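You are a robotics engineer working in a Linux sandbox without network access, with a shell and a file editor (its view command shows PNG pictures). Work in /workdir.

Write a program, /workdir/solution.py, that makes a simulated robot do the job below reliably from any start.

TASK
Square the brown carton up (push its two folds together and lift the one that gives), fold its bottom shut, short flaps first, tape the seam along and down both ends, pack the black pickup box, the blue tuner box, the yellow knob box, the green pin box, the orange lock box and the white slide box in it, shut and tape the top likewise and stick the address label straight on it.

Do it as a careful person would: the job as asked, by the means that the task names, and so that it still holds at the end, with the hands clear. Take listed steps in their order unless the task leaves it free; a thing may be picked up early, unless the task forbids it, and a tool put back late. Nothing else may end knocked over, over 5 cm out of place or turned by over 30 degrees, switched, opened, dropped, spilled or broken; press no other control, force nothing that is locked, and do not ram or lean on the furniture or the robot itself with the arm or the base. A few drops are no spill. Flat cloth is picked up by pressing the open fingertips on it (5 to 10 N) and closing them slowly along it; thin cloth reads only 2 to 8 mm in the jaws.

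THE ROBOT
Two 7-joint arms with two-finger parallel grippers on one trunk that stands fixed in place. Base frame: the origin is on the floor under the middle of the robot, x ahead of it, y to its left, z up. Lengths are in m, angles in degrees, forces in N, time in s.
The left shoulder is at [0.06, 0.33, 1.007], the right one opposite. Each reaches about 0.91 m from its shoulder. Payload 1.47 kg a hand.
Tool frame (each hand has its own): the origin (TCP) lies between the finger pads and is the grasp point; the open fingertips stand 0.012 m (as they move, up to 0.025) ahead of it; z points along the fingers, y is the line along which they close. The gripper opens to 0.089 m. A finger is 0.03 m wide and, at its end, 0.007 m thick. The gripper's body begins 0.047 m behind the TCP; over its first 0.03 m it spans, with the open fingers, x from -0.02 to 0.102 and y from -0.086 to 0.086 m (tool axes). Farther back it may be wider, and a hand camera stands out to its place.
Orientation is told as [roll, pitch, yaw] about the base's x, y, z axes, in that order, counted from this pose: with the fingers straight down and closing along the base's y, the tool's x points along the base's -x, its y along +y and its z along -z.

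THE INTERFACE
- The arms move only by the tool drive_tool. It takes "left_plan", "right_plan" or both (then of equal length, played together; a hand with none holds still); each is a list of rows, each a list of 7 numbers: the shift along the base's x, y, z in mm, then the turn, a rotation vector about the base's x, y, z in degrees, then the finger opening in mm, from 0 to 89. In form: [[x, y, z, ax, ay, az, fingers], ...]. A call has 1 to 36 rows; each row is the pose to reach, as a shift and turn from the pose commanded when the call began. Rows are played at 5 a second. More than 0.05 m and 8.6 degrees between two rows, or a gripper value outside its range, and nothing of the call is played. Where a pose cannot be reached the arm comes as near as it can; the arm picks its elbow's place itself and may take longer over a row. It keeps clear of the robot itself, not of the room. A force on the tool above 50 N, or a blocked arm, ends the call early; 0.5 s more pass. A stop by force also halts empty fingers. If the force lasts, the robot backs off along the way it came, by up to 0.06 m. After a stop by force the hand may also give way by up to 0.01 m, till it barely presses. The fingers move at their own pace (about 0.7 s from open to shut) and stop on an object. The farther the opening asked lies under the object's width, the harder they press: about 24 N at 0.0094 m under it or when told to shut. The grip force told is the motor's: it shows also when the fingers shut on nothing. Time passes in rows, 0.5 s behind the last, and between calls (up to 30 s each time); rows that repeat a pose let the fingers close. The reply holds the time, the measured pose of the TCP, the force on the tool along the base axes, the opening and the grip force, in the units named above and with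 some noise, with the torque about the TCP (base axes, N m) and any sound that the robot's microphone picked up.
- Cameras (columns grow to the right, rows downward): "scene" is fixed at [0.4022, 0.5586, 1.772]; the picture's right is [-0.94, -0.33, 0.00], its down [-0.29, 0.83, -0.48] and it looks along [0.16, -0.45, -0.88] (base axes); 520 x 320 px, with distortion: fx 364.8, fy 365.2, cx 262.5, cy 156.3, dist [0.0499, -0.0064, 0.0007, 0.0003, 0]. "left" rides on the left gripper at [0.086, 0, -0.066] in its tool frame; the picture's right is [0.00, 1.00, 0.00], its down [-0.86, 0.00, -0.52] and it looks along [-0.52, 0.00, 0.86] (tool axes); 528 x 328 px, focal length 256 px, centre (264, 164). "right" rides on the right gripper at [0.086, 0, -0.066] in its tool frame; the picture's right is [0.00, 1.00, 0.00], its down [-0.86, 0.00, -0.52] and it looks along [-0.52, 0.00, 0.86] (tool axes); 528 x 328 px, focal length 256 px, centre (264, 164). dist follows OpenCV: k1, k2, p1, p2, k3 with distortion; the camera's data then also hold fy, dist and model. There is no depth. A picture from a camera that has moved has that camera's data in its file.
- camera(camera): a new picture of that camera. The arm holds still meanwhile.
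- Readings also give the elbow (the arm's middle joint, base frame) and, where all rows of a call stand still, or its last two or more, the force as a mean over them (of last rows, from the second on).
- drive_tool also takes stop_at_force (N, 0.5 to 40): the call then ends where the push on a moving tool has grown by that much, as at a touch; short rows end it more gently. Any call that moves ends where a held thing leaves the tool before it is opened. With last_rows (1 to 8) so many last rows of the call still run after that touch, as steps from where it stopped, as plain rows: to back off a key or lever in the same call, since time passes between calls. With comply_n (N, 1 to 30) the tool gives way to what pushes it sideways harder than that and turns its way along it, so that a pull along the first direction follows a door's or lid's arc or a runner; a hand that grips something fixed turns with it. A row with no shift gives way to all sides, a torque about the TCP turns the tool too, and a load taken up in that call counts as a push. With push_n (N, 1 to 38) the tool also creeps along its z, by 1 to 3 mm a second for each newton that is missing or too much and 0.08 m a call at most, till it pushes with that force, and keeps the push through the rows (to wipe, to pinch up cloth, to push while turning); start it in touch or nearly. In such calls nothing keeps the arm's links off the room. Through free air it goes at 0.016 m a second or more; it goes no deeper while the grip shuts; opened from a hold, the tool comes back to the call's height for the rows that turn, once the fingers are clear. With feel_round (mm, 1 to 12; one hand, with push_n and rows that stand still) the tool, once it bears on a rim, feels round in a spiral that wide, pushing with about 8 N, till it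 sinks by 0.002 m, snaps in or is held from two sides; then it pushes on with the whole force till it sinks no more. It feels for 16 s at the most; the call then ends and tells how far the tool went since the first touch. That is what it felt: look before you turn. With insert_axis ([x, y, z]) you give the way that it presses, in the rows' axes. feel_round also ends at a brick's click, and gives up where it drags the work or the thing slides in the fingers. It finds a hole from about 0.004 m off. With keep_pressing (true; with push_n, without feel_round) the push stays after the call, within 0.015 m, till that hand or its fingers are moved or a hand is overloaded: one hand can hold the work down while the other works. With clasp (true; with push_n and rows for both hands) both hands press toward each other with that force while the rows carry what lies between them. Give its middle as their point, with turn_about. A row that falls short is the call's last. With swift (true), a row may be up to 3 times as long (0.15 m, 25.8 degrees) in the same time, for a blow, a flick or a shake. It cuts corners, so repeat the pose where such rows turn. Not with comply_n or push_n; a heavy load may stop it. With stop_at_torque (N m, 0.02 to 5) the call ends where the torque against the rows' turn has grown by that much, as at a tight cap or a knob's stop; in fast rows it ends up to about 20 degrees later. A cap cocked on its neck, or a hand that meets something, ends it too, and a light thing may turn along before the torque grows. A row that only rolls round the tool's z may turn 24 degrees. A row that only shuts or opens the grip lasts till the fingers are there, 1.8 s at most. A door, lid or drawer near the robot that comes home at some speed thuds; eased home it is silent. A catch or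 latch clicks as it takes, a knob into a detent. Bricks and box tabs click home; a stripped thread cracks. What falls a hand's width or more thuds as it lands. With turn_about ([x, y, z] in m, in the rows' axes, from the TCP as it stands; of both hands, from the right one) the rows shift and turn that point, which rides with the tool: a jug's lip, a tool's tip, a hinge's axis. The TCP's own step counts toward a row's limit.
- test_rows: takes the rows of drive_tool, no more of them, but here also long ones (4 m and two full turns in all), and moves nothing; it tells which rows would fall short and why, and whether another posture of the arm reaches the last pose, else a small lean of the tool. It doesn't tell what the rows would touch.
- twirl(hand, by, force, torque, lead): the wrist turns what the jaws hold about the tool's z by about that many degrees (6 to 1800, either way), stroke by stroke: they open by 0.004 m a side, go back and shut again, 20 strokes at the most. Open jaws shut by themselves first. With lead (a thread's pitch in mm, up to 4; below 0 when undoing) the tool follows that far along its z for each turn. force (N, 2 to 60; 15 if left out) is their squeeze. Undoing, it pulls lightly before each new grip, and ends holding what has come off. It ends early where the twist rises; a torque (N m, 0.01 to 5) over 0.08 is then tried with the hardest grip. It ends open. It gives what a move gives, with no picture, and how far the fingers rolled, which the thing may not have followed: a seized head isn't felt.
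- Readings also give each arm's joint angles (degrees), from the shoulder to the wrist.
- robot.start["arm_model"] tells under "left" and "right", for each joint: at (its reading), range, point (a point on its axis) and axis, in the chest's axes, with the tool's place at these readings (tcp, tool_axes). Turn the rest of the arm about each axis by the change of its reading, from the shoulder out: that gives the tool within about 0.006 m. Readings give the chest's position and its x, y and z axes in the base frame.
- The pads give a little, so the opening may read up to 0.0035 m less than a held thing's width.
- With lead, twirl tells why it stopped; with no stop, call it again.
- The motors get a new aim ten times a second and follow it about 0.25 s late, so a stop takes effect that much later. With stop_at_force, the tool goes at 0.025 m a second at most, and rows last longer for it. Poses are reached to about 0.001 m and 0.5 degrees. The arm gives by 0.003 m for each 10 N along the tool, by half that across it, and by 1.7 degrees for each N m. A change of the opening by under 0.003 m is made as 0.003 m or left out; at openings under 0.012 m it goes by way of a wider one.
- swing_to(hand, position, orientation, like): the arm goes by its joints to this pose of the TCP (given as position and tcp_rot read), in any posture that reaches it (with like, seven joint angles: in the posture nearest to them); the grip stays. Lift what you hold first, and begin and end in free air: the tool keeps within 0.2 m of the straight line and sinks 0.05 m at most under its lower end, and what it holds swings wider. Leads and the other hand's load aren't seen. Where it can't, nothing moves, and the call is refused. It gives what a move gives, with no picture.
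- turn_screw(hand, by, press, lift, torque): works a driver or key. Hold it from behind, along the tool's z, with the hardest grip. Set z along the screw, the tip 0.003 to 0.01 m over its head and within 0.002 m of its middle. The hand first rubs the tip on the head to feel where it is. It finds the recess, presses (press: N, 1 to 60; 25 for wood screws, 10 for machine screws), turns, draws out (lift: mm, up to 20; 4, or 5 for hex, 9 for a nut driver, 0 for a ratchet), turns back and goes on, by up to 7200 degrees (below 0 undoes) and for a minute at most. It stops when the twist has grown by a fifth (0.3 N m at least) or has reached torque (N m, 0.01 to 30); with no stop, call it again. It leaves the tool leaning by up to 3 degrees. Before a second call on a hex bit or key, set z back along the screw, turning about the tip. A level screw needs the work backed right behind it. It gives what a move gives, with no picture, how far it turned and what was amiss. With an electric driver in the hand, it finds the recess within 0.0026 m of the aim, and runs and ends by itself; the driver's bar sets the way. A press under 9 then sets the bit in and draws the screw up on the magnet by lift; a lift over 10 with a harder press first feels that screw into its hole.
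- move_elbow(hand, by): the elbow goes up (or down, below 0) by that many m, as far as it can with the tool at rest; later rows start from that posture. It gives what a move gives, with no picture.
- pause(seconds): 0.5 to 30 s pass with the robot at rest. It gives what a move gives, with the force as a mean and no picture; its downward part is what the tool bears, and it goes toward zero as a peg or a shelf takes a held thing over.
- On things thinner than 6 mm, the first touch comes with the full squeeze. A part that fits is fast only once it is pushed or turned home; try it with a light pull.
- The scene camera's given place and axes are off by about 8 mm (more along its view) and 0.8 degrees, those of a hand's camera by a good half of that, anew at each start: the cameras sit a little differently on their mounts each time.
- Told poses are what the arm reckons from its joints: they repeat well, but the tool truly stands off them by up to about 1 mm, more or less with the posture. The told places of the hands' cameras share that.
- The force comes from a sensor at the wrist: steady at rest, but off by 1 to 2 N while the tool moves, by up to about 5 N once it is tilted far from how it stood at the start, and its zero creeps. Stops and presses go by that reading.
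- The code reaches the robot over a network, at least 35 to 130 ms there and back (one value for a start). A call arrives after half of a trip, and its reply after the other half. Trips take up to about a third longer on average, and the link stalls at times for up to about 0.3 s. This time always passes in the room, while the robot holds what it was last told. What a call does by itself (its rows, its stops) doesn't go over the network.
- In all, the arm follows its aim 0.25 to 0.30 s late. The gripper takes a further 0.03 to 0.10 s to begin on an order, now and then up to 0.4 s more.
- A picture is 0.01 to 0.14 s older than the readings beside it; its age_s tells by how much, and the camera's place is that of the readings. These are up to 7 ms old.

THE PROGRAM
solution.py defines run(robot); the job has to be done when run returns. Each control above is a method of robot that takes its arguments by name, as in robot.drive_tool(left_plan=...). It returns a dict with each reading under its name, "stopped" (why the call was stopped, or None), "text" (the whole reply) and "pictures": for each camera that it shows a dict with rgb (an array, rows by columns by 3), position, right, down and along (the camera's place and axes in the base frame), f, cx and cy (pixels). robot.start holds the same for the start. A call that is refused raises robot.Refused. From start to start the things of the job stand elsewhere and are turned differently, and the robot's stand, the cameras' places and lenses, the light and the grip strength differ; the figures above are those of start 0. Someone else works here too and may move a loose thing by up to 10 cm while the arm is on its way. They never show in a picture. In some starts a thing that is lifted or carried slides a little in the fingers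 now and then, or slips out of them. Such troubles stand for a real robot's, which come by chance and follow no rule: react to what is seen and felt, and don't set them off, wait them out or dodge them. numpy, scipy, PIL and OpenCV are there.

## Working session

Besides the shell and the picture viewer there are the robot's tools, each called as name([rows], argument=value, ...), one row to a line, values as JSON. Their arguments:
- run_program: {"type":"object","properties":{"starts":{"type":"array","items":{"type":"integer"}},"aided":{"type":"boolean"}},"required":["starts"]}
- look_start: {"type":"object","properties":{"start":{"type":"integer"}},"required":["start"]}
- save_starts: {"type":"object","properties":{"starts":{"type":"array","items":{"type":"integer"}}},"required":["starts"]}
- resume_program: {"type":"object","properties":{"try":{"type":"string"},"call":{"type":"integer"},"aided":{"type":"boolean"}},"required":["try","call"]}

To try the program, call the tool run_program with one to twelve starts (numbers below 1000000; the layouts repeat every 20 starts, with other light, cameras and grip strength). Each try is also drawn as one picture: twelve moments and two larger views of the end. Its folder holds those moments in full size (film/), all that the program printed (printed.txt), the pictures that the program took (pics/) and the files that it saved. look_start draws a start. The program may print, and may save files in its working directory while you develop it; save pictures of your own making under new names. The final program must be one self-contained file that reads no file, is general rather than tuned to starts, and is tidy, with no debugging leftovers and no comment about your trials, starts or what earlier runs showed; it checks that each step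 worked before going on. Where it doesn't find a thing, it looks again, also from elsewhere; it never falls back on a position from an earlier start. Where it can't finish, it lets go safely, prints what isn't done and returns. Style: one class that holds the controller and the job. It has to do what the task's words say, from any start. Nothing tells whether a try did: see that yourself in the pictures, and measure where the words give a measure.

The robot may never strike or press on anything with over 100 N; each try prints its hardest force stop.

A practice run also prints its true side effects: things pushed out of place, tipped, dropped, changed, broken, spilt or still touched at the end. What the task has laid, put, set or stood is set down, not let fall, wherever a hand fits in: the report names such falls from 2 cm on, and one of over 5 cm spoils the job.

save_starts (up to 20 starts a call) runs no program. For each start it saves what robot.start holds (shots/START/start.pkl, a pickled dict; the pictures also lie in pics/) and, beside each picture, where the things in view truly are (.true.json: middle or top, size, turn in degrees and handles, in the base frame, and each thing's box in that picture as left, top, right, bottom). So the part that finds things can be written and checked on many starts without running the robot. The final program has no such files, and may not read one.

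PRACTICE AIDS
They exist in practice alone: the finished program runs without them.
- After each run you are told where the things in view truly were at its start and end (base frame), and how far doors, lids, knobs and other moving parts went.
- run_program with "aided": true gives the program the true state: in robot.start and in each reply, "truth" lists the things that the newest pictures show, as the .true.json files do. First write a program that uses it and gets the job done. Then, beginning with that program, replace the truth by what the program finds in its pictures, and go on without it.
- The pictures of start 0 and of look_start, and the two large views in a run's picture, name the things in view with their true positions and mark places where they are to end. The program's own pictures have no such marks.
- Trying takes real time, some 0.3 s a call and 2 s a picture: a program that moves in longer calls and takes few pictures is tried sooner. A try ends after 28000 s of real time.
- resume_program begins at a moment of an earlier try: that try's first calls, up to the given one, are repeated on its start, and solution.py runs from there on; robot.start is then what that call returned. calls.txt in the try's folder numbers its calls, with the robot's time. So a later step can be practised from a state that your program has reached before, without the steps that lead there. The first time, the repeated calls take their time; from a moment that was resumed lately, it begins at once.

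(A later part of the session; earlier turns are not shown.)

```bash
cd /workdir && cat core.py
```

```text
import functools
import math
import re

import cv2
import numpy as np
from scipy.spatial.transform import Rotation

X, Y, Z = np.eye(3)
HANDS = ('left', 'right')
SIDE = {'left': -1, 'right': 1}
TABLE = 0.85

# ---------------------------------------------------------------- geometry

def vec(*parts):
    return np.array(parts, float)


def unit(v):
    return v / np.linalg.norm(v, axis=-1, keepdims=True)


def sind(angle):
    return np.sin(np.radians(angle))


def cosd(angle):
    return np.cos(np.radians(angle))


def level(heading):
    """Level unit vector of that heading."""
    return vec(cosd(heading), sind(heading), 0)


def heading_of(v):
    return math.degrees(math.atan2(v[1], v[0]))


def wrap(angle, period=360):
    return (angle + period / 2) % period - period / 2


def at_height(point, z):
    return vec(point[0], point[1], z)


def turn(axis, angle):
    return Rotation.from_rotvec(unit(axis) * math.radians(angle)).as_matrix()


def turn_between(a, b):
    """Rotation vector, in degrees, that takes the axes a to the axes b."""
    return np.degrees(Rotation.from_matrix(b @ a.T).as_rotvec())


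def frame(z, x):
    """Tool axes with the fingers along z and the camera as far toward x as that allows."""
    z = unit(z)
    x = unit(x - (x @ z) * z)
    return np.column_stack([x, np.cross(z, x), z])


DOWN = frame(-Z, -X)

# A pose is (TCP, tool axes, opening in mm).

def shifted(pose, by):
    return pose[0] + by, pose[1], pose[2]


def opened(pose, opening):
    return pose[0], pose[1], opening


def backed(pose, by):
    return shifted(pose, -by * pose[1][:, 2])


def carried(pose, pivot, rotation, to):
    """The pose after what it holds has turned about pivot, and pivot has gone to another place."""
    return to + rotation @ (pose[0] - pivot), rotation @ pose[1], pose[2]


def between(a, b, share):
    rotation = Rotation.from_rotvec(np.radians(turn_between(a[1], b[1])) * share).as_matrix()
    return a[0] + (b[0] - a[0]) * share, rotation @ a[1], a[2] + (b[2] - a[2]) * share


def subdivide(paths, step, angle):
    """Equally long lists of poses, filled in so that no hand goes or turns more than that at once."""
    rows = {hand: [] for hand in paths}
    for k in range(len(next(iter(paths.values()))) - 1):
        count = max(math.ceil(max(np.linalg.norm(p[k + 1][0] - p[k][0]) / step,
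                                  np.linalg.norm(turn_between(p[k][1], p[k + 1][1])) / angle, 1) - 1e-6)
                    for p in paths.values())
        for hand, p in paths.items():
            rows[hand] += [between(p[k], p[k + 1], i / count) for i in range(1, count + 1)]
    return rows


def tip_lead(opening):
    """How far the fingertips stand ahead of the TCP."""
    return math.sqrt(0.055 ** 2 - (opening / 2000 - 0.009) ** 2) - 0.030


def view_pose(target, distance, azimuth, elevation, roll=0):
    """The pose from which a hand's camera looks down on the target, and sees it clear of the shut fingers."""
    along = cosd(elevation) * level(azimuth) - sind(elevation) * Z
    right = turn(along, roll) @ level(azimuth - 90)
    axes = turn(right, -8) @ np.column_stack([right, np.cross(along, right), along]) @ CAMERA_AXES.T
    return target - distance * along - axes @ CAMERA_AT, axes, 0


def touching(axes, point, normal, opening=0):
    """Pose whose fingertips, centred over the point, just touch the plane there."""
    n = axes.T @ normal
    rim = 0.015 * abs(n[0]) + (0.007 + opening / 2000) * abs(n[1])
    return point + normal * rim - axes[:, 2] * tip_lead(opening), axes, opening


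# ---------------------------------------------------------------- the arms

SHOULDER = {'left': vec(0.06, 0.33, 1.007), 'right': vec(0.06, -0.33, 1.007)}
UPPER_ARM, FOREARM, WRIST_TO_TCP = vec(0.0525, 0, 0.293), vec(-0.0775, 0, 0.3425), vec(-0.076, 0, 0.247)
JOINT_LOW, JOINT_HIGH = vec(-175, -116, -175, -3, -175, -95, -175), vec(175, 118, 175, 181, 175, 178, 175)
FLANGE = np.diag([-1.0, -1.0, 1.0])
CAMERA_AT = vec(0.086, 0, -0.066)
CAMERA_AXES = np.array([[0, 1, 0], [-0.8563, 0, -0.5165], [-0.5165, 0, 0.8563]]).T

# Balls (x, y, z, radius) that fill the links and the gripper, each in its own axes.
LINK_BALLS = {
    2: [(0, 0, 0, .07), (0, 0, .08, .055), (0, 0, .15, .052), (.02, 0, .22, .052)],
    3: [(0, .04, 0, .056), (0, -.04, 0, .056), (-.05, 0, .07, .055), (-.0775, 0, .14, .048),
        (-.0775, 0, .21, .046), (-.0775, 0, .28, .046)],
    5: [(0, .03, 0, .05), (0, -.03, 0, .05), (-.076, 0, 0, .046), (-.076, 0, .05, .045), (-.076, 0, .1, .042)],
}
BODY_BALLS = [(0, 0, -.115, .04), (0, .026, -.075, .028), (0, -.026, -.075, .028), (-.035, 0, -.1, .023),
              (-.047, 0, -.085, .012),
              (.092, 0, -.083, .024), (.075, 0, -.115, .014), (.055, 0, -.14, .014)]


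def spin(axis, angles):
    """Rotation matrices about the base's y (1) or z (2), one for each angle in radians."""
    i, j = ((2, 0), (0, 1))[axis - 1]
    m = np.zeros(np.shape(angles) + (3, 3))
    m[..., axis, axis] = 1
    m[..., i, i] = m[..., j, j] = np.cos(angles)
    m[..., j, i] = np.sin(angles)
    m[..., i, j] = -m[..., j, i]
    return m


def joint_signs(hand):
    return np.array([SIDE[hand], 1] * 3 + [SIDE[hand]])


def chain(hand, q):
    """For postures q (n x 7): each joint's place and the axes of the link after it, the TCP and the tool's axes."""
    angles = np.radians(q * joint_signs(hand))
    axes, links = np.eye(3), []
    for k in range(7):
        axes = axes @ spin(2 - k % 2, angles[:, k])
        links.append(axes)
    shoulder = np.tile(SHOULDER[hand], (len(q), 1))
    elbow = shoulder + links[2] @ UPPER_ARM
    wrist = elbow + links[3] @ FOREARM
    tcp = wrist + links[5] @ WRIST_TO_TCP
    return [shoulder] * 3 + [elbow, wrist, wrist, tcp], links, tcp, links[6] @ FLANGE


def postures(hand, pose, step=6):
    """All postures that reach the pose, in steps of the last joint."""
    last = np.radians(np.arange(-168, 169, step)).repeat(2)
    branch = np.tile([1, -1], len(last) // 2)
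    hand_axes = pose[1] @ FLANGE @ spin(2, -last)
    to_wrist = pose[0] - hand_axes @ WRIST_TO_TCP - SHOULDER[hand]
    upper, fore = np.linalg.norm(UPPER_ARM), np.linalg.norm(FOREARM)
    bend = ((to_wrist ** 2).sum(1) - upper ** 2 - fore ** 2) / (2 * upper * fore)
    elbow = math.atan2(*UPPER_ARM[::2]) - math.atan2(*FOREARM[::2]) + np.arccos(np.clip(bend, -1, 1))
    line, fore_axis = unit(UPPER_ARM + spin(1, elbow) @ FOREARM), spin(1, elbow)[:, :, 2]
    aim, pitch_axis = unit(to_wrist), hand_axes[:, :, 1]
    across = aim - (aim * pitch_axis).sum(1, keepdims=True) * pitch_axis
    share = (line * fore_axis).sum(1) / np.linalg.norm(across, axis=1)
    forearm = (share[:, None] * unit(across)
               + (branch * np.sqrt(np.clip(1 - share ** 2, 0, 1)))[:, None] * np.cross(pitch_axis, unit(across)))

    def triad(a, b):
        c = unit(np.cross(a, b) + 1e-12)
        return np.stack([a, c, np.cross(a, c)], -1)

    arm = triad(aim, forearm) @ triad(line, fore_axis).transpose(0, 2, 1)
    rest = (arm @ spin(1, elbow)).transpose(0, 2, 1) @ hand_axes
    q = np.degrees(np.stack([np.arctan2(arm[:, 1, 2], arm[:, 0, 2]), np.arccos(np.clip(arm[:, 2, 2], -1, 1)),
                             np.arctan2(arm[:, 2, 1], -arm[:, 2, 0]), elbow, np.arctan2(-rest[:, 0, 1], rest[:, 1, 1]),
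                             np.arctan2(-rest[:, 2, 0], rest[:, 2, 2]), last], 1))[(abs(bend) < 1) & (abs(share) < 1)]
    q = np.vstack([q, wrap(q * [1, -1, 1, 1, 1, 1, 1] + [180, 0, 180, 0, 0, 0, 0])]) * joint_signs(hand)
    return q[(joint_room(q) > 5) & (abs(q[:, [0, 2]]).max(1) < 135)]


def joint_room(q):
    return np.minimum(q - JOINT_LOW, JOINT_HIGH - q).min(-1)


def follow(hand, q, poses):
    """The postures (poses x n x 7) that the robot's least-motion rule runs through, and how far each run falls short."""
    run, short = [q], np.zeros(len(q))
    for a, b in zip(poses, poses[1:]):
        for target, axes, _ in subdivide({hand: [a, b]}, 0.025, 7)[hand] + [b]:
            places, links, tcp, tool = chain(hand, q)
            pivots = np.stack([links[k][:, :, 2 - k % 2] for k in range(7)], 1) * joint_signs(hand)[:, None]
            jacobian = np.concatenate([np.cross(pivots, tcp[:, None] - np.stack(places, 1)), 0.2 * pivots], 2)
            error = np.hstack([target - tcp, 0.1 * np.cross(tool, axes, axis=-2).sum(2)])
            gram = jacobian.transpose(0, 2, 1) @ jacobian + 2e-5 * np.eye(6)
            change = np.degrees(jacobian @ np.linalg.solve(gram, error[:, :, None]))[:, :, 0]
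            q = q + np.clip(change, -25, 25)
        short = np.maximum(short, np.linalg.norm(b[0] - chain(hand, q)[2], axis=1))
        run.append(q)
    return np.array(run), short


def balls(hand, q, opening, load=()):
    """Balls (n x m x 4) that fill the arm, the gripper, what it holds and, as the last two, the fingertips."""
    places, links, tcp, tool = chain(hand, q)
    half, tip = opening / 2000, tip_lead(opening)
    fingers = [(0, side * (half + out), tip - back, radius)
               for out, back, radius in ((.025, .06, .022), (.006, .033, .015), (.001, .011, .011)) for side in (1, -1)]
    parts = [(places[k], links[k], LINK_BALLS[k]) for k in LINK_BALLS] + [(tcp, tool, BODY_BALLS + list(load) + fingers)]
    centres = [origin[:, None] + np.array(part)[:, :3] @ axes.transpose(0, 2, 1) for origin, axes, part in parts]
    radii = np.array([ball[3] for _, _, part in parts for ball in part])
    return np.concatenate([np.concatenate(centres, 1), np.broadcast_to(radii[:, None], (len(q), len(radii), 1))], 2)


def ball_gap(a, b):
    apart = np.linalg.norm(a[..., :, None, :3] - b[..., None, :, :3], axis=-1)
    return (apart - a[..., :, None, 3] - b[..., None, :, 3]).min((-1, -2))


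def block_gap(some_balls, block):
    """Least room between the balls and a block, given as centre, heading (None for an upright drum) and half sizes."""
    centre, heading, half = block
    out = abs((some_balls[..., :3] - centre) @ turn(Z, heading or 0))
    if heading is None:
        out = np.stack([np.hypot(out[..., 0], out[..., 1]) - half[0], out[..., 2] - half[2]], -1)
    else:
        out = out - half
    distance = np.linalg.norm(np.maximum(out, 0), axis=-1) + np.minimum(out.max(-1), 0)
    return (distance - some_balls[..., 3]).min(-1)


def shortfall(room, wanted):
    """Cost that is 0 with the wanted room, 1 with half of it and 4 with none."""
    return 4 * np.clip(1 - room / wanted, 0, None) ** 2


def strain(hand, q):
    """How awkward the postures are: near a joint's end, stretched out, or with the elbow in or down."""
    places = chain(hand, q)[0]
    aim, elbow = unit(places[4] - places[0]), places[3] - places[0]
    up = unit(Z - aim * aim[:, 2:])
    swivel = np.degrees(np.arctan2((elbow * np.cross(aim, up)).sum(1) * SIDE[hand], (elbow * up).sum(1)))
    return (2 * shortfall(joint_room(q) - 3, 24) + 2 * shortfall(q[:, 3] - 25, 24) + shortfall(165 - q[:, 3], 16)
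            + ((swivel - 25) / 70) ** 2 + (q[:, 4] / 200) ** 2)


class Core:
    """Motion layer."""

    def __init__(self, robot):
        self.robot = robot
        self.reply = robot.start if 'left_position' in robot.start else robot.pause(seconds=0.5)
        self.aim = {hand: self.measured(hand) for hand in HANDS}
        self.load = {hand: () for hand in HANDS}
        self.busy = set()
        self.random = np.random.default_rng(0)
        self.blocks = {}

    # ------------------------------------------------------------ readings

    def measured(self, hand):
        axes = Rotation.from_euler('xyz', self.reply[hand + '_tcp_rot'], degrees=True).as_matrix() @ DOWN
        return vec(*self.reply[hand + '_position']), axes, min(89.0, self.width(hand))

    def width(self, hand):
        return 1000 * self.reply[hand + '_grip_width']

    def force(self, hand):
        return vec(*self.reply[hand + '_ft_force'])

    def joints(self, hand):
        return vec(*self.reply[hand + '_joint angles'])

    def resync(self, hand):
        self.aim[hand] = opened(self.measured(hand), self.aim[hand][2])

    # ------------------------------------------------------------ straight moves

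    def play(self, paths, step=0.04, angle=8.0, rest=0, loose=False, **options):
        """Drives the hands through their poses together.

        Tells whether it ended early: by a stop that was asked for or, if loose, at the end of an arm's reach."""
        rows = subdivide({hand: [self.aim[hand]] + list(p) for hand, p in paths.items()}, step, angle)
        rows = {hand: r + r[-1:] * rest for hand, r in rows.items()}
        while len(next(iter(rows.values()))):
            self.reply = self.robot.drive_tool(**options, **{
                hand + '_plan': [[*map(float, (p - self.aim[hand][0]) * 1000),
                                  *map(float, turn_between(self.aim[hand][1], axes)), float(opening)]
                                 for p, axes, opening in r[:36]] for hand, r in rows.items()})
            why, text = self.reply['stopped'], self.reply['text']
            short = re.search(r'row (\d+): [^)]*short by ([\d.]+) m and ([\d.]+)', text)
            done = int(re.search(r'stopped in row (\d+)', text).group(1)) if why else int(short.group(1)) if short else 36
            for hand, r in rows.items():
                self.aim[hand] = r[:done][-1]
            if why or short:
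                for hand in rows:
                    self.resync(hand)
                if why and 'left the tool' in why:
                    print('   stop:', why, self.busy, [self.width(hand) for hand in HANDS])
                    if any(self.width(hand) < self.aim[hand][2] + 1 for hand in self.busy):
                        raise RuntimeError('a thing slipped out of the fingers')
                    rows = subdivide({hand: [self.aim[hand]] + r[done - 1:] for hand, r in rows.items()}, step, angle)
                    continue
                if (why and 'as much as was asked' in why) or (short and loose):
                    return True
                raise RuntimeError(f'a move ended early ({why or short.group(0)})')
            rows = {hand: r[36:] for hand, r in rows.items()}
        return False

    def go(self, hand, *poses, **options):
        return self.play({hand: poses}, **options)

    def shift(self, hand, by, **options):
        return self.go(hand, shifted(self.aim[hand], by), **options)

    def grip(self, hand, opening):
        self.aim[hand] = opened(self.aim[hand], opening)
        self.go(hand, self.aim[hand], rest=4)

    def wait(self, seconds):
        self.reply = self.robot.pause(seconds=seconds)

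    # ------------------------------------------------------------ planning

    def body(self, hand, q=None, opening=None):
        q = self.joints(hand)[None] if q is None else q
        return balls(hand, q, self.aim[hand][2] if opening is None else opening, self.load[hand])

    def room(self, shapes, touched=()):
        """Room that an arm's balls (poses x ... x 4) have to the shoulders and to the things on the table.

        touched tells for some things from which pose on they do not count."""
        columns = np.array([(*(SHOULDER[hand] - Z * down), 0.055) for hand in HANDS for down in (0, 0.1, 0.2)])
        room = np.minimum(ball_gap(shapes[..., 10:, :], columns) - 0.02, (shapes[..., 8:-2, 2] - shapes[..., 8:-2, 3]).min(-1) - TABLE)
        for name, block in self.blocks.items():
            count = 2 * touched[name] if name in touched else len(room)
            room[:count] = np.minimum(room[:count], block_gap(shapes[:count, ..., 4:, :], block))
        return room

    def rate(self, hand, path, touched, start=None):
        """The best few ways in which the arm can play the path, each as cost, first posture and balls on the way."""
        poses = [path[0]] + [between(a, b, share) for a, b in zip(path, path[1:]) for share in (0.5, 1)]
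        q = postures(hand, poses[0]) if start is None else start[None]
        if not len(q):
            return []
        q = q[np.argsort(strain(hand, q))[:50 if len(path) < 8 else 120:2]]
        run, short = follow(hand, q, poses)
        strides = [3 + np.linalg.norm(b[0] - a[0]) / 0.004 + np.linalg.norm(turn_between(a[1], b[1])) for a, b in zip(poses, poses[1:])]
        haste = (abs(np.diff(run, axis=0)).max(2) / np.reshape(strides, (-1, 1))).max(0, initial=0)
        shapes = np.array([self.body(hand, r, pose[2]) for r, pose in zip(run, poses)])
        cost = (strain(hand, run.reshape(-1, 7)).reshape(run.shape[:2]).max(0) + 2000 * np.clip(short - 0.001, 0, None)
                + 2 * shortfall(self.room(shapes, touched).min(0), 0.012) + 4 * np.clip(haste - 1.2, 0, None)
                + abs(q - self.joints(hand)).max(1) / 600 + abs(q - self.home(hand))[:, :3].max(1) / 300)
        return [(cost[k], q[k], shapes[:, k]) for k in np.argsort(cost)[:6:2]]

    def choose(self, path, options, **touched):
        """Cost, option and first posture for each hand in options, such that path(hand, option) suits the arms best.

        Earlier options are preferred. A hand without options stays where it is or, if it is free, goes home."""
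        found = {}
        for hand in HANDS:
            found[hand] = [] if hand in options else [(0, None, None, self.body(hand))]
            if hand not in options and hand not in self.busy:
                found[hand].append((0.1, None, self.home(hand), self.body(hand, self.home(hand)[None])))
            for rank, option in enumerate(options.get(hand, ())):
                found[hand] += [(cost + rank / max(10, len(options[hand])), option, q, shapes)
                                for cost, q, shapes in self.rate(hand, path(hand, option), touched)]
            found[hand] = sorted(found[hand], key=lambda way: way[0])[:14]
        best = 1e6, None, None
        for left in found['left']:
            for right in found['right']:
                if left[0] + right[0] < best[0]:
                    gap = ball_gap(left[3], right[3]).min()
                    cost = left[0] + right[0] + 2 * shortfall(gap, 0.03) + 0.2 * shortfall(gap, 0.08)
                    if cost < best[0]:
                        ways = {'left': left, 'right': right}
                        best = (cost, {hand: ways[hand][1] for hand in options},
                                {hand: way[2] for hand, way in ways.items() if way[2] is not None})
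                        self.note = f'L {left[0]:.1f} R {right[0]:.1f} gap {1000 * gap:.0f}'
        return best

    def enter(self, path, options, **touched):
        """Chooses among the options and brings the hands to the first poses of their paths."""
        cost, chosen, starts = self.choose(path, options, **touched)
        if cost > 40:
            raise RuntimeError('the arms cannot reach the work')
        self.travel(starts)
        self.play({hand: path(hand, option)[:1] for hand, option in chosen.items()}, rest=3)
        return chosen

    @staticmethod
    @functools.cache
    def home(hand):
        pose = vec(0.3, -0.5 * SIDE[hand], 1.2), turn(Z, -160 * SIDE[hand]) @ DOWN, 0
        q = postures(hand, pose)
        return q[strain(hand, q).argmin()]

    def raised(self, hand, q, by):
        """The posture nearest to q with the tool moved up and toward the shoulder."""
        _, _, tcp, tool = chain(hand, q[None])
        shift = by * (Z + 0.4 * unit(at_height(SHOULDER[hand] - tcp[0], 0)))
        return follow(hand, q[None], [(tcp[0], tool[0], 0), (tcp[0] + shift, tool[0], 0)])[0][-1, 0]

    def route(self, hand, a, b, other, detour):
        """The postures of a way from a to b past the other arm's balls, and how much room it lacks."""
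        up_a, up_b, home = self.raised(hand, a, 0.12), self.raised(hand, b, 0.12), self.home(hand)
        ways = [] if detour else [[a, b], [a, up_a, b], [a, up_b, b], [a, up_a, up_b, b], [a, up_a, home, up_b, b]]
        for _ in range(60):
            via = (up_a + up_b) / 2 + self.random.normal(0, 25, 7)
            ways.append([a, up_a, via, up_b, b] if len(ways) % 2 else [a, (a + up_a) / 2, via, b])
        best = None
        for stops in ways:
            legs = [np.linspace(p, q, 4 * math.ceil(abs(q - p).max() / 36 + 1e-6) + 1)[1:] for p, q in zip(stops, stops[1:])]
            way = np.vstack([a] + legs)
            shapes = self.body(hand, way)
            things = self.room(shapes)
            lack = float(joint_room(way[1:]).min() < 3)
            from_ends = np.linalg.norm(shapes[:, -1, :3] - shapes[[0, -1], None, -1, :3], axis=-1)
            for room, wanted in ((things, 0.03), (ball_gap(shapes, other), 0.05)):
                needed = np.minimum((room[[0, -1], None] - 0.003 + 0.15 * from_ends).min(0), wanted)
                lack += max(0, (needed - room).max())
            if best is None or lack < best[1] - 0.002:
                best = way[4::4], lack
            if lack < 0.002:
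                break
        return best

    def ways_to(self, goals, detour):
        """The arms' ways to the postures, one arm after the other."""
        hands, best = list(goals), None
        moves = [[(hand, goals[hand]) for hand in order] for order in (hands, hands[::-1])[:len(hands)]]
        for steps in moves + [[(order[-1][0], self.home(order[-1][0]))] + order for order in moves]:
            now, ways = {hand: self.joints(hand) for hand in HANDS}, []
            for hand, goal in steps:
                other = HANDS[hand == 'left']
                if abs(goal - now[hand]).max() > 1:
                    ways.append((hand, *self.route(hand, now[hand], goal, self.body(other, now[other][None]), detour)))
                now[hand] = goal
            lack = sum(way[2] for way in ways)
            if best is None or lack < best[0] - 0.002:
                best = lack, ways
            if lack < 0.004:
                break
        if best[0] > 0.004:
            print(f'   travel lacks {1000 * best[0]:.0f} mm')
        return [(hand, q) for hand, way, _ in best[1] for q in way]

    def travel(self, goals):
        """Takes the arms through free air to the postures."""
        for attempt in range(5):
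            try:
                for hand, q in self.ways_to(goals, attempt > 0):
                    self.swing(hand, q)
                return
            except self.robot.Refused as refusal:
                print('   refused', hand, q.round(), refusal)
        raise RuntimeError('the arms found no way to the work')

    def swing(self, hand, q):
        _, _, tcp, tool = chain(hand, q[None])
        angles = Rotation.from_matrix(tool[0] @ DOWN).as_euler('xyz', degrees=True)
        self.reply = self.robot.swing_to(hand=hand, position=tcp[0].tolist(), orientation=angles.tolist(), like=q.tolist())
        self.resync(hand)
        if self.reply['stopped']:
            raise RuntimeError(f"a swing ended early ({self.reply['stopped']})")
        if abs(self.joints(hand) - q)[[1, 3, 4, 5, 6]].max() > 8:
            print('   posture asked', q.round(), 'got', self.joints(hand).round())

    def park(self, *hands):
        self.travel({hand: self.home(hand) for hand in hands})
```

```bash
cd /workdir && cat eyes.py dev.py && cat solution.py && cat full_aided.py
```

```text
from core import *

# The carton: half sizes between the middles of its walls and outside, and heights from the middle of its walls.
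HALF_LENGTH, HALF_WIDTH, CARD = 0.1072, 0.0717, 0.0035
OUTER = vec(0.109, 0.0735)
SHORT_HINGE, LONG_HINGE, FLAP, SHUT = 0.042, 0.046, 0.070, 0.0475
OPEN = LONG_HINGE + FLAP


def carton_panels(lying, taped, state):
    """The carton as slabs (centre, axes, half sizes): four walls, four loose flaps and the four at its other end.

    state holds x, y, heading, the angle between its walls and the loose flaps' angles: left, right, front, back.
    The loose flaps are on top or, if it lies, toward the robot."""
    x, y, heading, shear, *flaps = state
    along, across = level(heading), level(heading + 90)
    back, out = (Z, -across) if lying else (across, Z)
    side = cosd(shear) * along + sind(shear) * back
    middle = vec(x, y, TABLE + (CARD + (HALF_WIDTH - CARD / 2) * sind(shear) if lying else SHUT if taped else OPEN))
    walls, loose, others = [], [], []
    for k, angle in enumerate(flaps):
        sign, short = k % 2 * 2 - 1, k < 2
        length, toward = (side, along) if short else (along, side)
        normal = sign * np.cross(length, out) * (1 if short else -1)
        reach, half = (HALF_LENGTH, HALF_WIDTH) if short else (HALF_WIDTH, HALF_LENGTH)
        centre, hinge = middle + sign * (reach - CARD / 2) * toward + CARD / 2 * normal, SHORT_HINGE if short else LONG_HINGE
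        walls.append((centre, np.column_stack([length, out, normal]), (half - CARD / 2, hinge, CARD / 2)))
        for slabs, end, fold in ((loose, out, angle), (others, -out, 90 * taped)):
            flap = cosd(fold) * end - sind(fold) * normal
            slabs.append((centre + hinge * end + FLAP / 2 * flap, np.column_stack([length, flap, np.cross(length, flap)]),
                          (half - CARD, FLAP / 2, CARD / 2)))
    return [np.array(part) for part in zip(*walls, *loose, *others)]


CORNERS = np.array([(x, y, z) for x in (-1, 1) for y in (-1, 1) for z in (-1, 1)])


def corners(centres, axes, halves):
    return centres[:, None] + (CORNERS * halves[:, None]) @ axes.transpose(0, 2, 1)


def bounding_block(points, heading):
    local = points.reshape(-1, 3) @ turn(Z, heading)
    return turn(Z, heading) @ (local.max(0) + local.min(0)) / 2, heading, np.ptp(local, axis=0) / 2


class Eyes(Core):

    def pictures(self, *cameras):
        arms = np.vstack([self.body(hand)[0] for hand in HANDS])
        return [dict(self.robot.camera(camera=camera)['pictures'][camera], camera=camera, arms=arms) for camera in cameras]

    def look(self, target, distance=0.36, hands=HANDS, other_way=0):
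        """Pictures of the target from the hands' cameras and the scene's."""
        def path(hand, option):
            swing, elevation, roll = option
            return [view_pose(target, distance, heading_of(target - SHOULDER[hand]) + SIDE[hand] * swing, elevation, roll)]

        ways = [(25, 50), (0, 50), (25, 65), (-20, 55), (0, 65), (0, 80)]
        ways = ways[3 * other_way % 6:] + ways[:3 * other_way % 6]
        self.enter(path, {hand: [(*way, roll) for way in ways for roll in (0, 90, -90, 180)] for hand in hands})
        return self.pictures(*hands, 'scene')

    def survey_pictures(self):
        """Pictures of the whole bench from five sides with each hand, which also show how the cameras sit."""
        pictures = []
        for azimuth, elevation, roll in ((0, 80, -60), (35, 62, 60), (0, 60, 0), (-60, 65, 0), (-35, 60, 100)):
            def path(hand, _):
                target = vec(0.56, 0.08 if hand == 'left' else -0.33, TABLE)
                return [view_pose(target, 0.48, -SIDE[hand] * azimuth, elevation, -SIDE[hand] * roll)]

            self.enter(path, {hand: [0] for hand in HANDS})
            pictures += self.pictures(*HANDS)
        return pictures + self.pictures('scene')
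from core import *
class Dev:
    def shot(s,*cams):
        T={}
        for c in cams or ('scene',):
            r=s.robot.camera(camera=c); T.update({t['name']:t for t in r.get('truth',[])})
        s.truth=T; return T
    def tell(s,tag='',*cams):
        T=s.shot(*cams); c=T.get('brown carton',{}); short=lambda n:''.join(w[0] for w in n.split()[2:])
        print(f"<{tag}> carton {c.get('centre')} yaw {c.get('yaw')} tilt {c.get('tilt')} |",' '.join(f"{short(n)}={t['now']:.0f}" for n,t in T.items() if 'now' in t)); return T
    def brief(s,tag='',hands=HANDS):
        r=s.reply
        print(f"[{tag}] t={r['clock']}",*[f"{h[0]}: p={r[h+'_position']} F={r[h+'_ft_force']} w={r[h+'_grip_width']}" for h in hands],*[l for l in r['text'].split('\n') if not l.startswith(('left_','right_','chest','clock')) and 'allow a turn' not in l])
    def explain(s,paths,start,touched=()):
        out=[]
        for h,p in paths.items():
            poses=[p[0]]+[between(a,b,k) for a,b in zip(p,p[1:]) for k in (.5,1)]
            run,short=follow(h,start[h][None],poses); run=run[:,0]
            shapes=np.array([s.body(h,r[None],p[2])[0] for r,p in zip(run,poses)])
            gaps={n:block_gap(shapes[:2*touched.get(n,99),4:],b) for n,b in s.blocks.items() if touched.get(n,99)}; gaps['table']=(shapes[:,8:-2,2]-shapes[:,8:-2,3]).min(-1)-TABLE
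            column=np.array([(*(SHOULDER[o]-Z*d),0.055) for o in HANDS for d in (0,.1,.2)]); gaps['column']=ball_gap(shapes[:,10:],column)-0.02
            n=min(gaps,key=lambda n:gaps[n].min()); st=strain(h,run); k=st.argmax()
            out.append(f"{h[0]}: strain {st[k]:.1f}@{k/2}/{len(p)} q={run[k].round().astype(int).tolist()} short {1000*short[0]:.0f} {n} {1000*gaps[n].min():.0f}@{gaps[n].argmin()/2}")
        return ' | '.join(out)
    def gap(s):
        a,b=s.body('left')[0],s.body('right')[0]; d=np.linalg.norm(a[:,None,:3]-b[None,:,:3],axis=-1)-a[:,None,3]-b[None,:,3]
        i,j=np.unravel_index(d.argmin(),d.shape); return f"q {s.joints('left').round().tolist()} {s.joints('right').round().tolist()} gap {1000*d.min():.0f} balls {i},{j}"
    def play(s,*a,**k):
        try: return Core.play(s,*a,**k)
        except RuntimeError as e: print('   !!',e,s.gap()); raise
        finally:
            odd=[l for l in s.reply['text'].split('\n') if l and not l.startswith(('left_','right_','chest','clock','heard: rip')) and 'allow a turn' not in l and 'as much as was asked' not in l]
            if odd: print('   text:',odd)
    loud=7; quiet=False
    def choose(s,path,options,**touched):
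        import inspect
        r=Core.choose(s,path,options,**touched)
        who=[f.function for f in inspect.stack(0)[1:7] if f.function not in('enter','choose')][0]
        if inspect.stack(0)[1].function!='enter' and inspect.stack(0)[2].function!='enter': return r
        if not s.quiet or r[0]>s.loud: print(f"   {who}: {r[1] and [tuple(np.round(v,3).tolist()) if np.ndim(v) else v for v in r[1].values()]} cost {r[0]:.1f} {getattr(s,'note','')}")
        if r[0]>s.loud and r[2]: print('      ',s.explain({h:path(h,o) for h,o in r[1].items()},r[2],touched))
        return r
import json,glob
def layout(n):
    T={}
    for f in sorted(glob.glob(f'/workdir/shots/{n}/**/*.true.json',recursive=True)):
        d=json.load(open(f)); d=d if isinstance(d,list) else d.get('things',d)
        T.update({t['name']:t for t in d})
    return T

import pickle
from scipy.optimize import least_squares
from eyes import *
BOXNAMES={'black':'black pickup box','blue':'blue tuner box','yellow':'yellow knob box','green':'green pin box','orange':'orange lock box','white':'white slide box'}
class Aided:
    """Truth in place of vision; dumps pictures with truth."""
    dump=0; known={}
    def pictures(s,*cams):
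        arms=np.vstack([s.body(h)[0] for h in HANDS]); out=[]
        for c in cams:
            r=s.robot.camera(camera=c); out.append(dict(r['pictures'][c],camera=c,arms=arms,truth={t['name']:t for t in r.get('truth',[])}))
        return out
    def truth_of(s,P):
        T={}
        for p in P: T.update(p['truth'])
        s.known={**s.known,**T}; return T
    def keep(s,kind,P,**info):
        if getattr(s,'lastP',None) is not P:
            s.dump+=1; s.lastP=P; s.infos=[]
        s.infos.append(dict(kind=kind,**info))
        pickle.dump(dict(clock=s.reply['clock'],infos=s.infos,pictures=[{**{k:v for k,v in p.items() if k!='rgb'},'png':cv2.imencode('.png',p['rgb'])[1]} for p in P]),open(f'look{s.dump:03}.pkl','wb'))
    def find_label(s,P):
        s.truth_of(P); s.L=vec(*s.known['address label']['centre']); s.keep('label',P,true=s.L); return s.L
    def find_gun(s,P):
        s.truth_of(P); t=s.known['red tape gun']; b=vec(*t['centre']),t['yaw']
        s.moved('gun',b); s.keep('gun',P,true=b,guess=getattr(s,'gun',None)); return b
    def moved(s,n,b):
        o=getattr(s,'gun',None) if n=='gun' else s.blocks.get(n)
        if o is not None and (np.linalg.norm(o[0]-b[0])>.004 or abs(wrap(o[1]-b[1],180))>4): print(f"   {n} is off by {(1000*(b[0]-o[0])).round()} mm, {wrap(b[1]-o[1],180):.0f} deg at t={s.reply['clock']}")
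    def find_box(s,n,P):
        s.truth_of(P); t=s.known[BOXNAMES[n]]; b=vec(*t['centre']),t['yaw'],vec(*t['size'])/2
        if t['tilt']>3: print('   tilted',n,t['tilt'])
        s.moved(n,b); s.keep('box',P,name=n,true=b,guess=s.blocks.get(n)); return b
    def check_gun(s):
        P=s.pictures('right'); t=s.truth_of(P).get('red tape gun'); p,R,_=s.measured('right')
        print('   gun in hand: width',s.width('right'),t and (1000*R.T@(vec(*t['centre'])-p)).round()); s.keep('held gun',P,true=t,pose=s.measured('right'))
    def find_flat_carton(s,P):
        t=s.truth_of(P)['brown carton']; s.state=vec(*(vec(*t['centre'])+.07*level(t['yaw']))[:2],t['yaw'],2,0,0,0,0); return s.find_carton(P,'flat carton')
    def find_carton(s,P,kind='carton'):
        T=s.truth_of(P); swap=s.taped; end='top' if s.taped else 'bottom'; other='bottom' if s.taped else 'top'
        W=['left','right','back','front'] if swap else ['left','right','front','back']
        names=[f'brown carton {w} wall'.replace(' front wall','') for w in W]+[f'brown carton {w} {e} flap' for e in (end,other) for w in W]
        seen=[k for k,n in enumerate(names) if n in T]; st=s.state.copy()
        for k in range(4):
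            if names[4+k] in T: st[4+k]=T[names[4+k]]['now']
        for w,f in (('left',1),('right',1),('back',-1)):
            if f'brown carton {w} wall' in T:
                a=T[f'brown carton {w} wall']['now']; a=a if f>0 else 180-a; st[3]=180-a if swap else a
        def res(v): return (carton_panels(s.lying,s.taped,[*v,*st[3:]])[0][seen]-[T[names[k]]['centre'] for k in seen]).ravel()
        r=least_squares(res,st[:3],x_scale=[.01,.01,1]); st[:3]=r.x
        print(f"  carton t={s.reply['clock']:.0f} {st[:2].round(3)} {st[2:].round(1)} off {(1000*(st-s.state)[:2]).round()} {(st-s.state)[2]:.1f} resid {1000*abs(r.fun).max():.1f}")
        s.keep(kind,P,true=st,guess=s.state.copy(),lying=s.lying,taped=s.taped); return st
import sys; sys.path.insert(0,'/workdir')
from job import *
from dev import Dev,layout
class J(Dev,Job): quiet=True
def run(robot):
    s=J(robot); T={t['name']:t for t in robot.start['truth']}; L=vec(*T['address label']['centre'])
    for b in BOXES:
        t=[T[k] for k in T if k.startswith(b+' ')][0]; s.blocks[b]=(vec(*t['centre']),t['yaw'],vec(*t['size'])/2)
    s.blocks['feeder']=(at_height(L+vec(.053,0,0),.891),0,vec(.06,.06,.04)); s.set_gun((at_height(L+vec(-.12,-.46,0),.879),3))
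    s.play({h:[opened(s.aim[h],0)] for h in HANDS},rest=4)
    H='left'; F0={}
    def look(tag):
        F={h:(s.force(h)-F0[h]).round(1) for h in HANDS}; T=s.shot('scene','right'); t=T.get('address label',{}); fd=T.get('label feeder',{}).get('centre')
        print(tag,t.get('centre'),t.get('tilt'),'fd',fd,'FL',F['left'],'FR',F['right'],s.width(H)); return t.get('centre'),fd
    def pinch(side,opening=0,tilt=5,depth=.018):
        z=cosd(tilt)*X-sind(tilt)*Z
        return L-.01*X-z*(.02-depth+tip_lead(0)),frame(z,side*Y),opening
    def top(o,x,up): return touching(frame(.45*Y-Z,o*Y),L+x*X+up*Z,Z)
    def path(h,o):
        if h==H: return [backed(pinch(o,24),.06),pinch(o,24)]
        return [top(o,.015,.04),top(o,.015,0)]
    o=s.enter(path,{H:[1,-1],'right':[1,-1]},feeder=0); r=o['right']; o=o[H]
    s.go('right',top(r,.015,.008),rest=2); F0.update({h:s.force(h) for h in HANDS})
    s.go('right',top(r,.015,-.003),step=.003,rest=3); look('pressed')
    s.go('right',top(r,.007,-.003),step=.002,rest=2); look('slid')
    s.go('right',top(r,.015,-.003),top(r,.015,.004),step=.003)
    s.go(H,pinch(o,24),step=.01,rest=2); s.grip(H,0); p=s.aim[H]; look('shut')
    s.go('right',top(r,.015,-.001),step=.003,rest=2)
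    s.go(H,shifted(p,vec(-.003,0,.002)),rest=2); look('pull+press')
    s.go('right',top(r,.015,.06),step=.02); look('pull'); s.go(H,p)
    s.go(H,carried(p,L-.02*X,turn(Z,4),L-.02*X),rest=2); look('yaw'); s.go(H,p)
    s.go(H,carried(p,L-.02*X,turn(X,10),L-.02*X),rest=2); look('roll'); s.go(H,p)
    s.go(H,shifted(p,vec(-.03,0,0)),step=.1,rest=2,swift=True); look('jerk')
    s.go(H,shifted(p,vec(-.07,0,0)),step=.005,rest=2); look('drag')
    s.go(H,shifted(p,vec(-.07,0,.05)),step=.005,rest=2); look('lift')
import sys; sys.path.insert(0,'/workdir')
from job import *
from dev import Dev,Aided
class J(Aided,Dev,Job): quiet=True
def run(robot): J(robot).run()
```

```bash
cd /workdir && sed -n 1,300p job.py
```

```text
from eyes import *

FOLD = HALF_LENGTH + HALF_WIDTH - CARD

# Each box: its size, the side that the fingers span, its place in the carton (along, across), the height
# of what it stands on there, and where and how tilted the hand holds it so as to pass between the flaps.
BOXES = {
    'black': ((0.080, 0.045, 0.032), 1, (-0.031, -0.024), 0.006, 0.004, 5),
    'blue': ((0.075, 0.045, 0.030), 1, (0.031, -0.024), 0.006, 0.004, 5),
    'yellow': ((0.052, 0.042, 0.026), 0, (0.0, 0.043), 0.004, -0.005, 26),
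    'green': ((0.052, 0.036, 0.022), 0, (0.0, 0.001), 0.039, 0.0, 10),
    'orange': ((0.050, 0.040, 0.026), 0, (0.0, -0.043), 0.039, 0.004, 4),
    'white': ((0.068, 0.030, 0.030), 0, (0.0, 0.044), 0.030, 0.0, 20),
}

# The tape gun, in its own axes: x toward its nose and z along its roller.
GUN_HELD_AT, GUN_HELD_AXES = vec(-0.053, -0.0178, -0.002), frame(vec(sind(46), 0, -cosd(46)), X)
ROLLER, ROLLER_RADIUS = vec(0.140, -0.049, 0), 0.012
# Where the roller's axle passes the carton: beyond its ends, over its top, and at the tape's tails.
END, TOP, TAIL = OUTER[0] + ROLLER_RADIUS + 0.002, SHUT + ROLLER_RADIUS + 0.005, SHUT - 0.054
GUN_BALLS = [(-.13, -.019, 0, .018), (-.09, -.019, 0, .018), (.014, -.017, 0, .026), (.014, .031, 0, .026),
             (.062, -.017, 0, .026), (.062, .031, 0, .026), (.115, -.03, 0, .026)]
GUN_BLOCKS = {'handle': ((-0.08, -0.019, 0), 0, (0.068, 0.011, 0.017)), 'roll': ((0.038, 0.007, 0), None, (0.053, 0, 0.029)),
              'nose': ((0.09, -0.035, 0), 0, (0.063, 0.027, 0.029))}
GUN_LOAD = [(*(GUN_HELD_AXES.T @ (ball[:3] - GUN_HELD_AT)), ball[3]) for ball in np.array(GUN_BALLS)]


class Job(Eyes):

    # ------------------------------------------------------------ the carton

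    def run(self):
        self.survey()
        self.square_up()
        self.stand_up()
        self.shut()
        self.lay_on_side()
        self.set_upright()
        self.bend_long_flaps(10, -85, -30, 8)
        for name in BOXES:
            self.pack(name)
        self.shut()

    def survey(self):
        self.blocks['bench'] = vec(0.9, 0, TABLE), 0, vec(0.65, 1.0, 0.25)
        pictures = self.survey_pictures()
        del self.blocks['bench']
        label = self.find_label(pictures)
        self.blocks['feeder'] = at_height(label + 0.053 * X, TABLE + 0.041), 0, vec(0.06, 0.06, 0.041)
        self.blocks['leaflet'] = at_height(label + vec(0.16, 0.24, 0), TABLE + 0.1), 0, vec(0.06, 0.13, 0.125)
        self.blocks['clutter'] = at_height(label + 0.35 * X, TABLE + 0.05), 0, vec(0.3, 0.7, 0.05)
        self.set_gun(self.find_gun(pictures))
        for name in BOXES:
            self.blocks[name] = self.find_box(name, pictures)
        self.lying, self.taped = True, False
        self.set_carton(self.find_flat_carton(pictures))
        footprints = [corners(centre[None], turn(Z, heading)[None], half[None])
                      for centre, heading, half in (self.blocks[name] for name in (*BOXES, 'carton'))]
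        self.bare_table = cv2.convexHull(np.float32(footprints).reshape(-1, 3)[:, :2].copy())
        spot = at_height(label + vec(np.interp(label[0], [0.62, 0.82], [-0.17, -0.225]), -0.135, 0), 0)
        self.work_place = spot, np.interp(label[0], [0.62, 0.8], [-72, -57])

    def set_carton(self, state):
        """Notes how the carton stands, and the room that it takes."""
        self.state, self.heading = vec(*state), state[2]
        self.along, self.across = level(self.heading), level(self.heading + 90)
        panels = carton_panels(self.lying, self.taped, self.state)
        self.middle, points = panels[0][:4].mean(0), corners(*panels)
        self.blocks['carton'] = bounding_block(points[[0, 1, 2, 3, 8, 9, 10, 11]], self.heading)
        self.blocks['flaps'] = bounding_block(points[4:8], self.heading)

    def see_carton(self, place=None, heading=None, shear=None, short=None, long=None):
        """Looks for the carton, expecting it as last seen but for what is given."""
        state = self.state.copy()
        for index, value in ((slice(0, 2), None if place is None else place[:2]), (2, heading), (3, shear),
                             (slice(4, 6), short), (slice(6, 8), long)):
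            if value is not None:
                state[index] = value
        self.set_carton(state)
        self.set_carton(self.find_carton(self.look(self.middle + 0.03 * Z * (not self.lying))))

    def shut(self):
        self.fold_short_flaps()
        self.bend_long_flaps(min(self.state[6:]) - 15, 96, 40, 3)
        self.take_gun()
        self.tape_right_end()
        self.set_carton([*self.state[:4], 90, 90, 90, 90])
        self.tape_left_end()
        self.put_gun_back()
        self.see_carton()

    def on_carton(self, along, across, up):
        return self.middle + along * self.along + across * self.across + up * Z

    def both(self, pose, values, **options):
        """Plays pose(hand, value) for the values with both hands."""
        return self.play({hand: [pose(hand, value) for value in values] for hand in HANDS}, **options)

    def fold_pose(self, hand, stance, hold, angle=2, squeeze=0.0, up=0.0):
        """Shut fingers against a fold of the lying carton while its walls stand at that angle."""
        (offset, lean), (height, slant) = stance, hold
        height, slant = np.interp(angle, [16, 45], [height, 0]), np.interp(angle, [16, 45], [slant, 0])
        u, a, low = self.along, self.across, TABLE - self.middle[2]
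        tilt, lift = np.interp(angle, [35, 85], [2, 52]), np.interp(angle, [45, 85], [0, 0.012])
        if hand == 'left':
            axes = frame(sind(tilt) * u + cosd(tilt) * (sind(lean) * a - cosd(lean) * Z), u)
            corner = self.on_carton(squeeze - FOLD - 0.03 * cosd(tilt), offset, low + 0.0015 + lift + 0.007 * sind(lean))
        else:
            axes = frame(-sind(slant) * u - cosd(slant) * Z, -u)
            rise = angle - math.degrees(math.asin((0.03 * (sind(tilt) - sind(2)) + lift) / 0.21))
            corner = self.on_carton(FOLD - 0.14 * (1 - cosd(rise)) - squeeze, offset,
                                    low + height - 0.08 * max(squeeze, 0) + 0.14 * (sind(rise) - sind(2)))
        tip = corner - SIDE[hand] * 0.015 * axes[:, 0]
        return tip + up * Z - axes[:, 2] * tip_lead(0), axes, 0

    def square_up(self):
        """Pushes the folds together, lifts the right one and bends the creases past square."""
        self.see_carton()
        holds = [(0.0065, 8), (0.002, 1), (0.008, 8), (0.003, -6)]

        def path(hand, stance):
            return ([self.fold_pose(hand, stance, holds[0], 2, squeeze, up) for squeeze, up in ((-0.008, 0.06), (0, 0))]
                    + [self.fold_pose(hand, stance, holds[0], angle) for angle in (35, 60, 85, 105, 70, 40)])

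        def move(stops, **options):
            self.both(lambda hand, stop: self.fold_pose(hand, stance, hold, *stop), stops, **options)

        ways = [{'left': [(offset, lean) for lean in (0, 12, 24)], 'right': [(offset, 0)]} for offset in (-0.01, -0.025, -0.04)]
        way = min(ways, key=lambda way: self.choose(path, way, carton=0, flaps=0)[0] + ways.index(way))
        stance = self.enter(path, way, carton=0, flaps=0)['left']
        for hold in holds:
            squeeze = self.prise(move)
            if squeeze:
                break
        else:
            move([(2, -0.008, 0.06)])
            raise RuntimeError('the carton does not open')
        move([(angle, np.interp(angle, [16, 40, 85], [squeeze, 0.007, 0])) for angle in (18, 21, *range(25, 106, 5))])
        self.wait(6)
        move([(angle,) for angle in range(100, 34, -5)] + [(35, -0.01), (35, -0.01, 0.1)])
        self.see_carton(self.on_carton(-HALF_WIDTH * (1 - cosd(40)), 0, 0), shear=40)

    def prise(self, move):
        """Squeezes the flat carton and lifts one fold a little. Tells the squeeze if that has opened it, else lets go."""
        def span():
            tips = [self.measured(hand)[0] + tip_lead(0) * self.measured(hand)[1][:, 2] for hand in HANDS]
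            return np.linalg.norm(tips[1] - tips[0])

        move([(2, -0.008, 0.012), (2, -0.008, 0.002)], step=0.02, rest=1)
        unloaded, squeeze = self.force('right'), 0
        move([(2, 0)], step=0.003)
        while (push := (self.force('right') - unloaded) @ self.along) < 30 and squeeze < 0.04:
            squeeze += (34 - push) * 0.00055
            move([(2, squeeze)], step=0.004, rest=1)
        flat = span()
        move([(angle, squeeze) for angle in (4, 6, 8, 10, 12, 14, 16)], rest=1)
        print(f'   square squeeze {1000*squeeze:.0f} push {push:.0f} -> {(self.force("right") - unloaded) @ self.along:.0f} shrink {1000*(flat-span()):.1f}')
        if flat - span() > 0.0016 and (self.force('right') - unloaded) @ self.along > 12:
            return squeeze
        move([(angle, squeeze) for angle in (12, 8, 4, 2)] + [(2, -0.008, 0.002)], step=0.008)
        return None

    def pinch_upright(self, hand, option, shear, to, heading):
        """Poses that pinch the upper long flap of the lying carton and hold it upright with its middle at to."""
        offset, slant, camera = option
        axes = frame(cosd(slant) * self.across + sind(slant) * self.along, camera * self.along)
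        pinch = self.on_carton(offset + HALF_WIDTH * cosd(shear), 0.015 - OPEN, HALF_WIDTH * sind(shear)), axes, 0
        poses = [shifted(backed(opened(pinch, 50), 0.07), 0.02 * Z), opened(pinch, 50), pinch]
        high = at_height(self.middle, TABLE + 0.135)
        for share in np.linspace(0, 1, 5):
            rotation = turn(Z, share * (heading - self.heading)) @ turn(self.along, -90 * share)
            poses.append(carried(pinch, self.middle, rotation, high + share * (to - high)))
        return poses

    def stand_up(self):
        """Stands the half-open carton on its top flaps, and bends its creases past square so that it stays square."""
        (spot, heading), shear = self.work_place, self.state[3]
        to, u, a = at_height(spot, TABLE + OPEN + 0.02), level(heading), level(heading + 90)
        # Once it no longer bears its own weight, the carton springs open a little more.
        sprung = min(shear + 14, 90)

        def side(angle):
            return HALF_WIDTH * (cosd(angle) * u + sind(angle) * a)

        def left_path(hand, option):
            poses = self.pinch_upright(hand, option, shear, to + side(sprung) - side(shear), heading)
            return poses + [shifted(poses[-1], side(135) - side(sprung))]

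        def right_path(hand, option):
            offset, tilt, camera = option
            axes = frame(-cosd(tilt) * Z - sind(tilt) * u, camera * u)
            pinch = to + offset * u + (OPEN - 0.015) * Z, axes, 0
            return [backed(opened(shifted(pinch, -side(sprung)), 54), 0.07)] + [shifted(pinch, -side(angle)) for angle in (sprung, 135)]

        option = self.enter(left_path, {'left': [(-0.045, slant, 1) for slant in (30, 40, 20, 50)] + [(-0.03, 60, 1)]}, carton=0, flaps=0)['left']
        poses = left_path('left', option)
        self.go('left', poses[1], step=0.02)
        self.pinch('left')
        self.go('left', *poses[3:-1], step=0.025, angle=6)
        self.lying = False
        self.set_carton([*to[:2], heading, sprung, 0, 0, 0, 0])
        option = self.enter(right_path, {'right': [(offset, tilt, camera) for offset in (0.05, 0.06) for camera in (1, -1) for tilt in (20, 30, 10, 0)]}, carton=0, flaps=0)
        self.go('right', opened(right_path('right', option['right'])[1], 54), step=0.02)
        self.pinch('right')
        held = dict(self.aim)

        def pose(hand, angle):
            return shifted(held[hand], -SIDE[hand] * (side(angle) - side(sprung)))

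        self.both(pose, np.linspace(sprung, 135, 19)[1:])
        self.wait(6)
        self.both(pose, np.linspace(135, 90, 10)[1:])
        self.both(lambda hand, down: shifted(pose(hand, 90), -down * Z), [0.012, 0.028], step=0.006, stop_at_force=4)
        self.let_go(*HANDS)
        self.see_carton(shear=88)

    def pinch(self, hand):
        self.grip(hand, 0)
        if not 1.5 < self.width(hand) < 7:
            raise RuntimeError(f'the flap is not between the fingers {self.width(hand)}')
        self.busy.add(hand)

    def let_go(self, *hands):
        self.play({hand: [opened(self.aim[hand], 30)] for hand in hands}, rest=3)
        self.busy -= set(hands)
        self.play({hand: [backed(self.aim[hand], 0.07)] for hand in hands}, step=0.02)

    def fold_short_flaps(self):
        """Folds both short flaps in at once, and far past flat, since they spring back."""
        def pose(hand, option, angle, up=0.0):
            tilt, lean, camera = option
            inward = -SIDE[hand] * self.along
            axes = frame(sind(tilt) * inward + sind(lean) * self.across - Z, camera * self.along)
            flap, normal = sind(angle) * inward + cosd(angle) * Z, sind(angle) * Z - cosd(angle) * inward
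            point = self.on_carton(0, 0.001 * lean, SHORT_HINGE) - HALF_LENGTH * inward + np.interp(angle, [0, 90], [0.045, 0.036]) * flap
            return shifted(touching(axes, point + CARD / 2 * normal, normal), up * Z)

        def path(hand, option):
            return [pose(hand, option, -18, 0.06)] + [pose(hand, option, angle) for angle in (-15, 45, 100, 150)]

        chosen = self.enter(path, {'left': [(tilt, lean, camera) for tilt, lean in ((21, 0), (30, 0), (30, 12)) for camera in (1, -1)],
                                   'right': [(tilt, lean, 1) for tilt, lean in ((21, 0), (10, 0), (0, 0), (0, 12))]}, carton=0, flaps=0)
        self.both(lambda hand, angle: pose(hand, chosen[hand], angle), range(-15, 151, 5)[::3])
        self.wait(10)
        self.both(lambda hand, angle: pose(hand, chosen[hand], angle), range(140, 59, -10))
        self.both(lambda hand, up: pose(hand, chosen[hand], 60, up), [0.08])
        self.see_carton(short=85)

    def long_flap_pose(self, hand, option, angle, face, up=0.0):
        """Shut fingers against the outer (1) or inner (-1) face of a long flap; the left hand has the far one."""
        offset, tilt, camera = option
        inward = SIDE[hand] * self.across
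        if hand == 'left':
            axes, lean, half = frame(sind(tilt) * self.along - cosd(tilt) * Z, camera * self.across), 0, 0.015
        else:
            axes, lean, half = frame(sind(tilt) * self.across - cosd(tilt) * Z, camera * self.along), -tilt, 0.007
        slope = angle if (angle - lean) * face > 0 else lean
        normal = face * (sind(slope) * Z - cosd(slope) * inward)
        edge = self.on_carton(offset, 0, LONG_HINGE) - HALF_WIDTH * inward + FLAP * (sind(angle) * inward + cosd(angle) * Z)
        depth = 0.02 + half * abs(sind(slope - lean))
        return shifted(touching(axes, edge - depth * (sind(slope) * inward + cosd(slope) * Z) + CARD / 2 * normal, normal), up * Z)

    def bend_long_flaps(self, first, last, rest, hold):
        """Pushes both long flaps from the first angle to the last at once, and lets them back to about rest."""
        face = np.sign(last - first)

        def path(hand, option):
            return ([self.long_flap_pose(hand, option, first, face, 0.06)]
                    + [self.long_flap_pose(hand, option, angle, face) for angle in np.linspace(first, last, 4)])

        def pose(hand, angle, up=0.0):
            return self.long_flap_pose(hand, chosen[hand], angle, face, up)

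        chosen = self.enter(path, {'left': [(-0.03, tilt, camera) for tilt in (30, 40, 20) for camera in (1, -1)],
                                   'right': [(-0.03, tilt, camera) for tilt in (35, 25) for camera in (1, -1)]}, carton=0, flaps=0)
        self.both(pose, np.linspace(first, last, 20), step=0.02)
        self.wait(hold)
        self.both(pose, np.linspace(last, rest, 8)[1:])
        self.both(lambda hand, up: pose(hand, rest, up), [0.07])
        self.see_carton(long=0.55 * last)

    # ------------------------------------------------------------ the tape

    def press(self, hand, direction, force, unloaded, give):
        """Goes on along direction, by give per missing newton, until the hand pushes with that force. Tells how far."""
        gone = 0
        for _ in range(8):
            missing = force + (self.force(hand) - unloaded) @ direction
            if abs(missing) < 0.17 * force:
                return gone
            by = np.clip(missing * give, -0.005, 0.005)
            self.shift(hand, by * direction, rest=1)
            gone += by
        raise RuntimeError('the hand finds nothing to press on')

    def gun_pose(self, roller, lean):
        """The right hand's pose with the roller there and the handle leaning toward the carton's left end."""
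        nose, spindle = sind(lean) * self.along - cosd(lean) * Z, -self.across
        axes = np.column_stack([nose, np.cross(spindle, nose), spindle])
        return roller + axes @ (GUN_HELD_AT - ROLLER), axes @ GUN_HELD_AXES, 0
```

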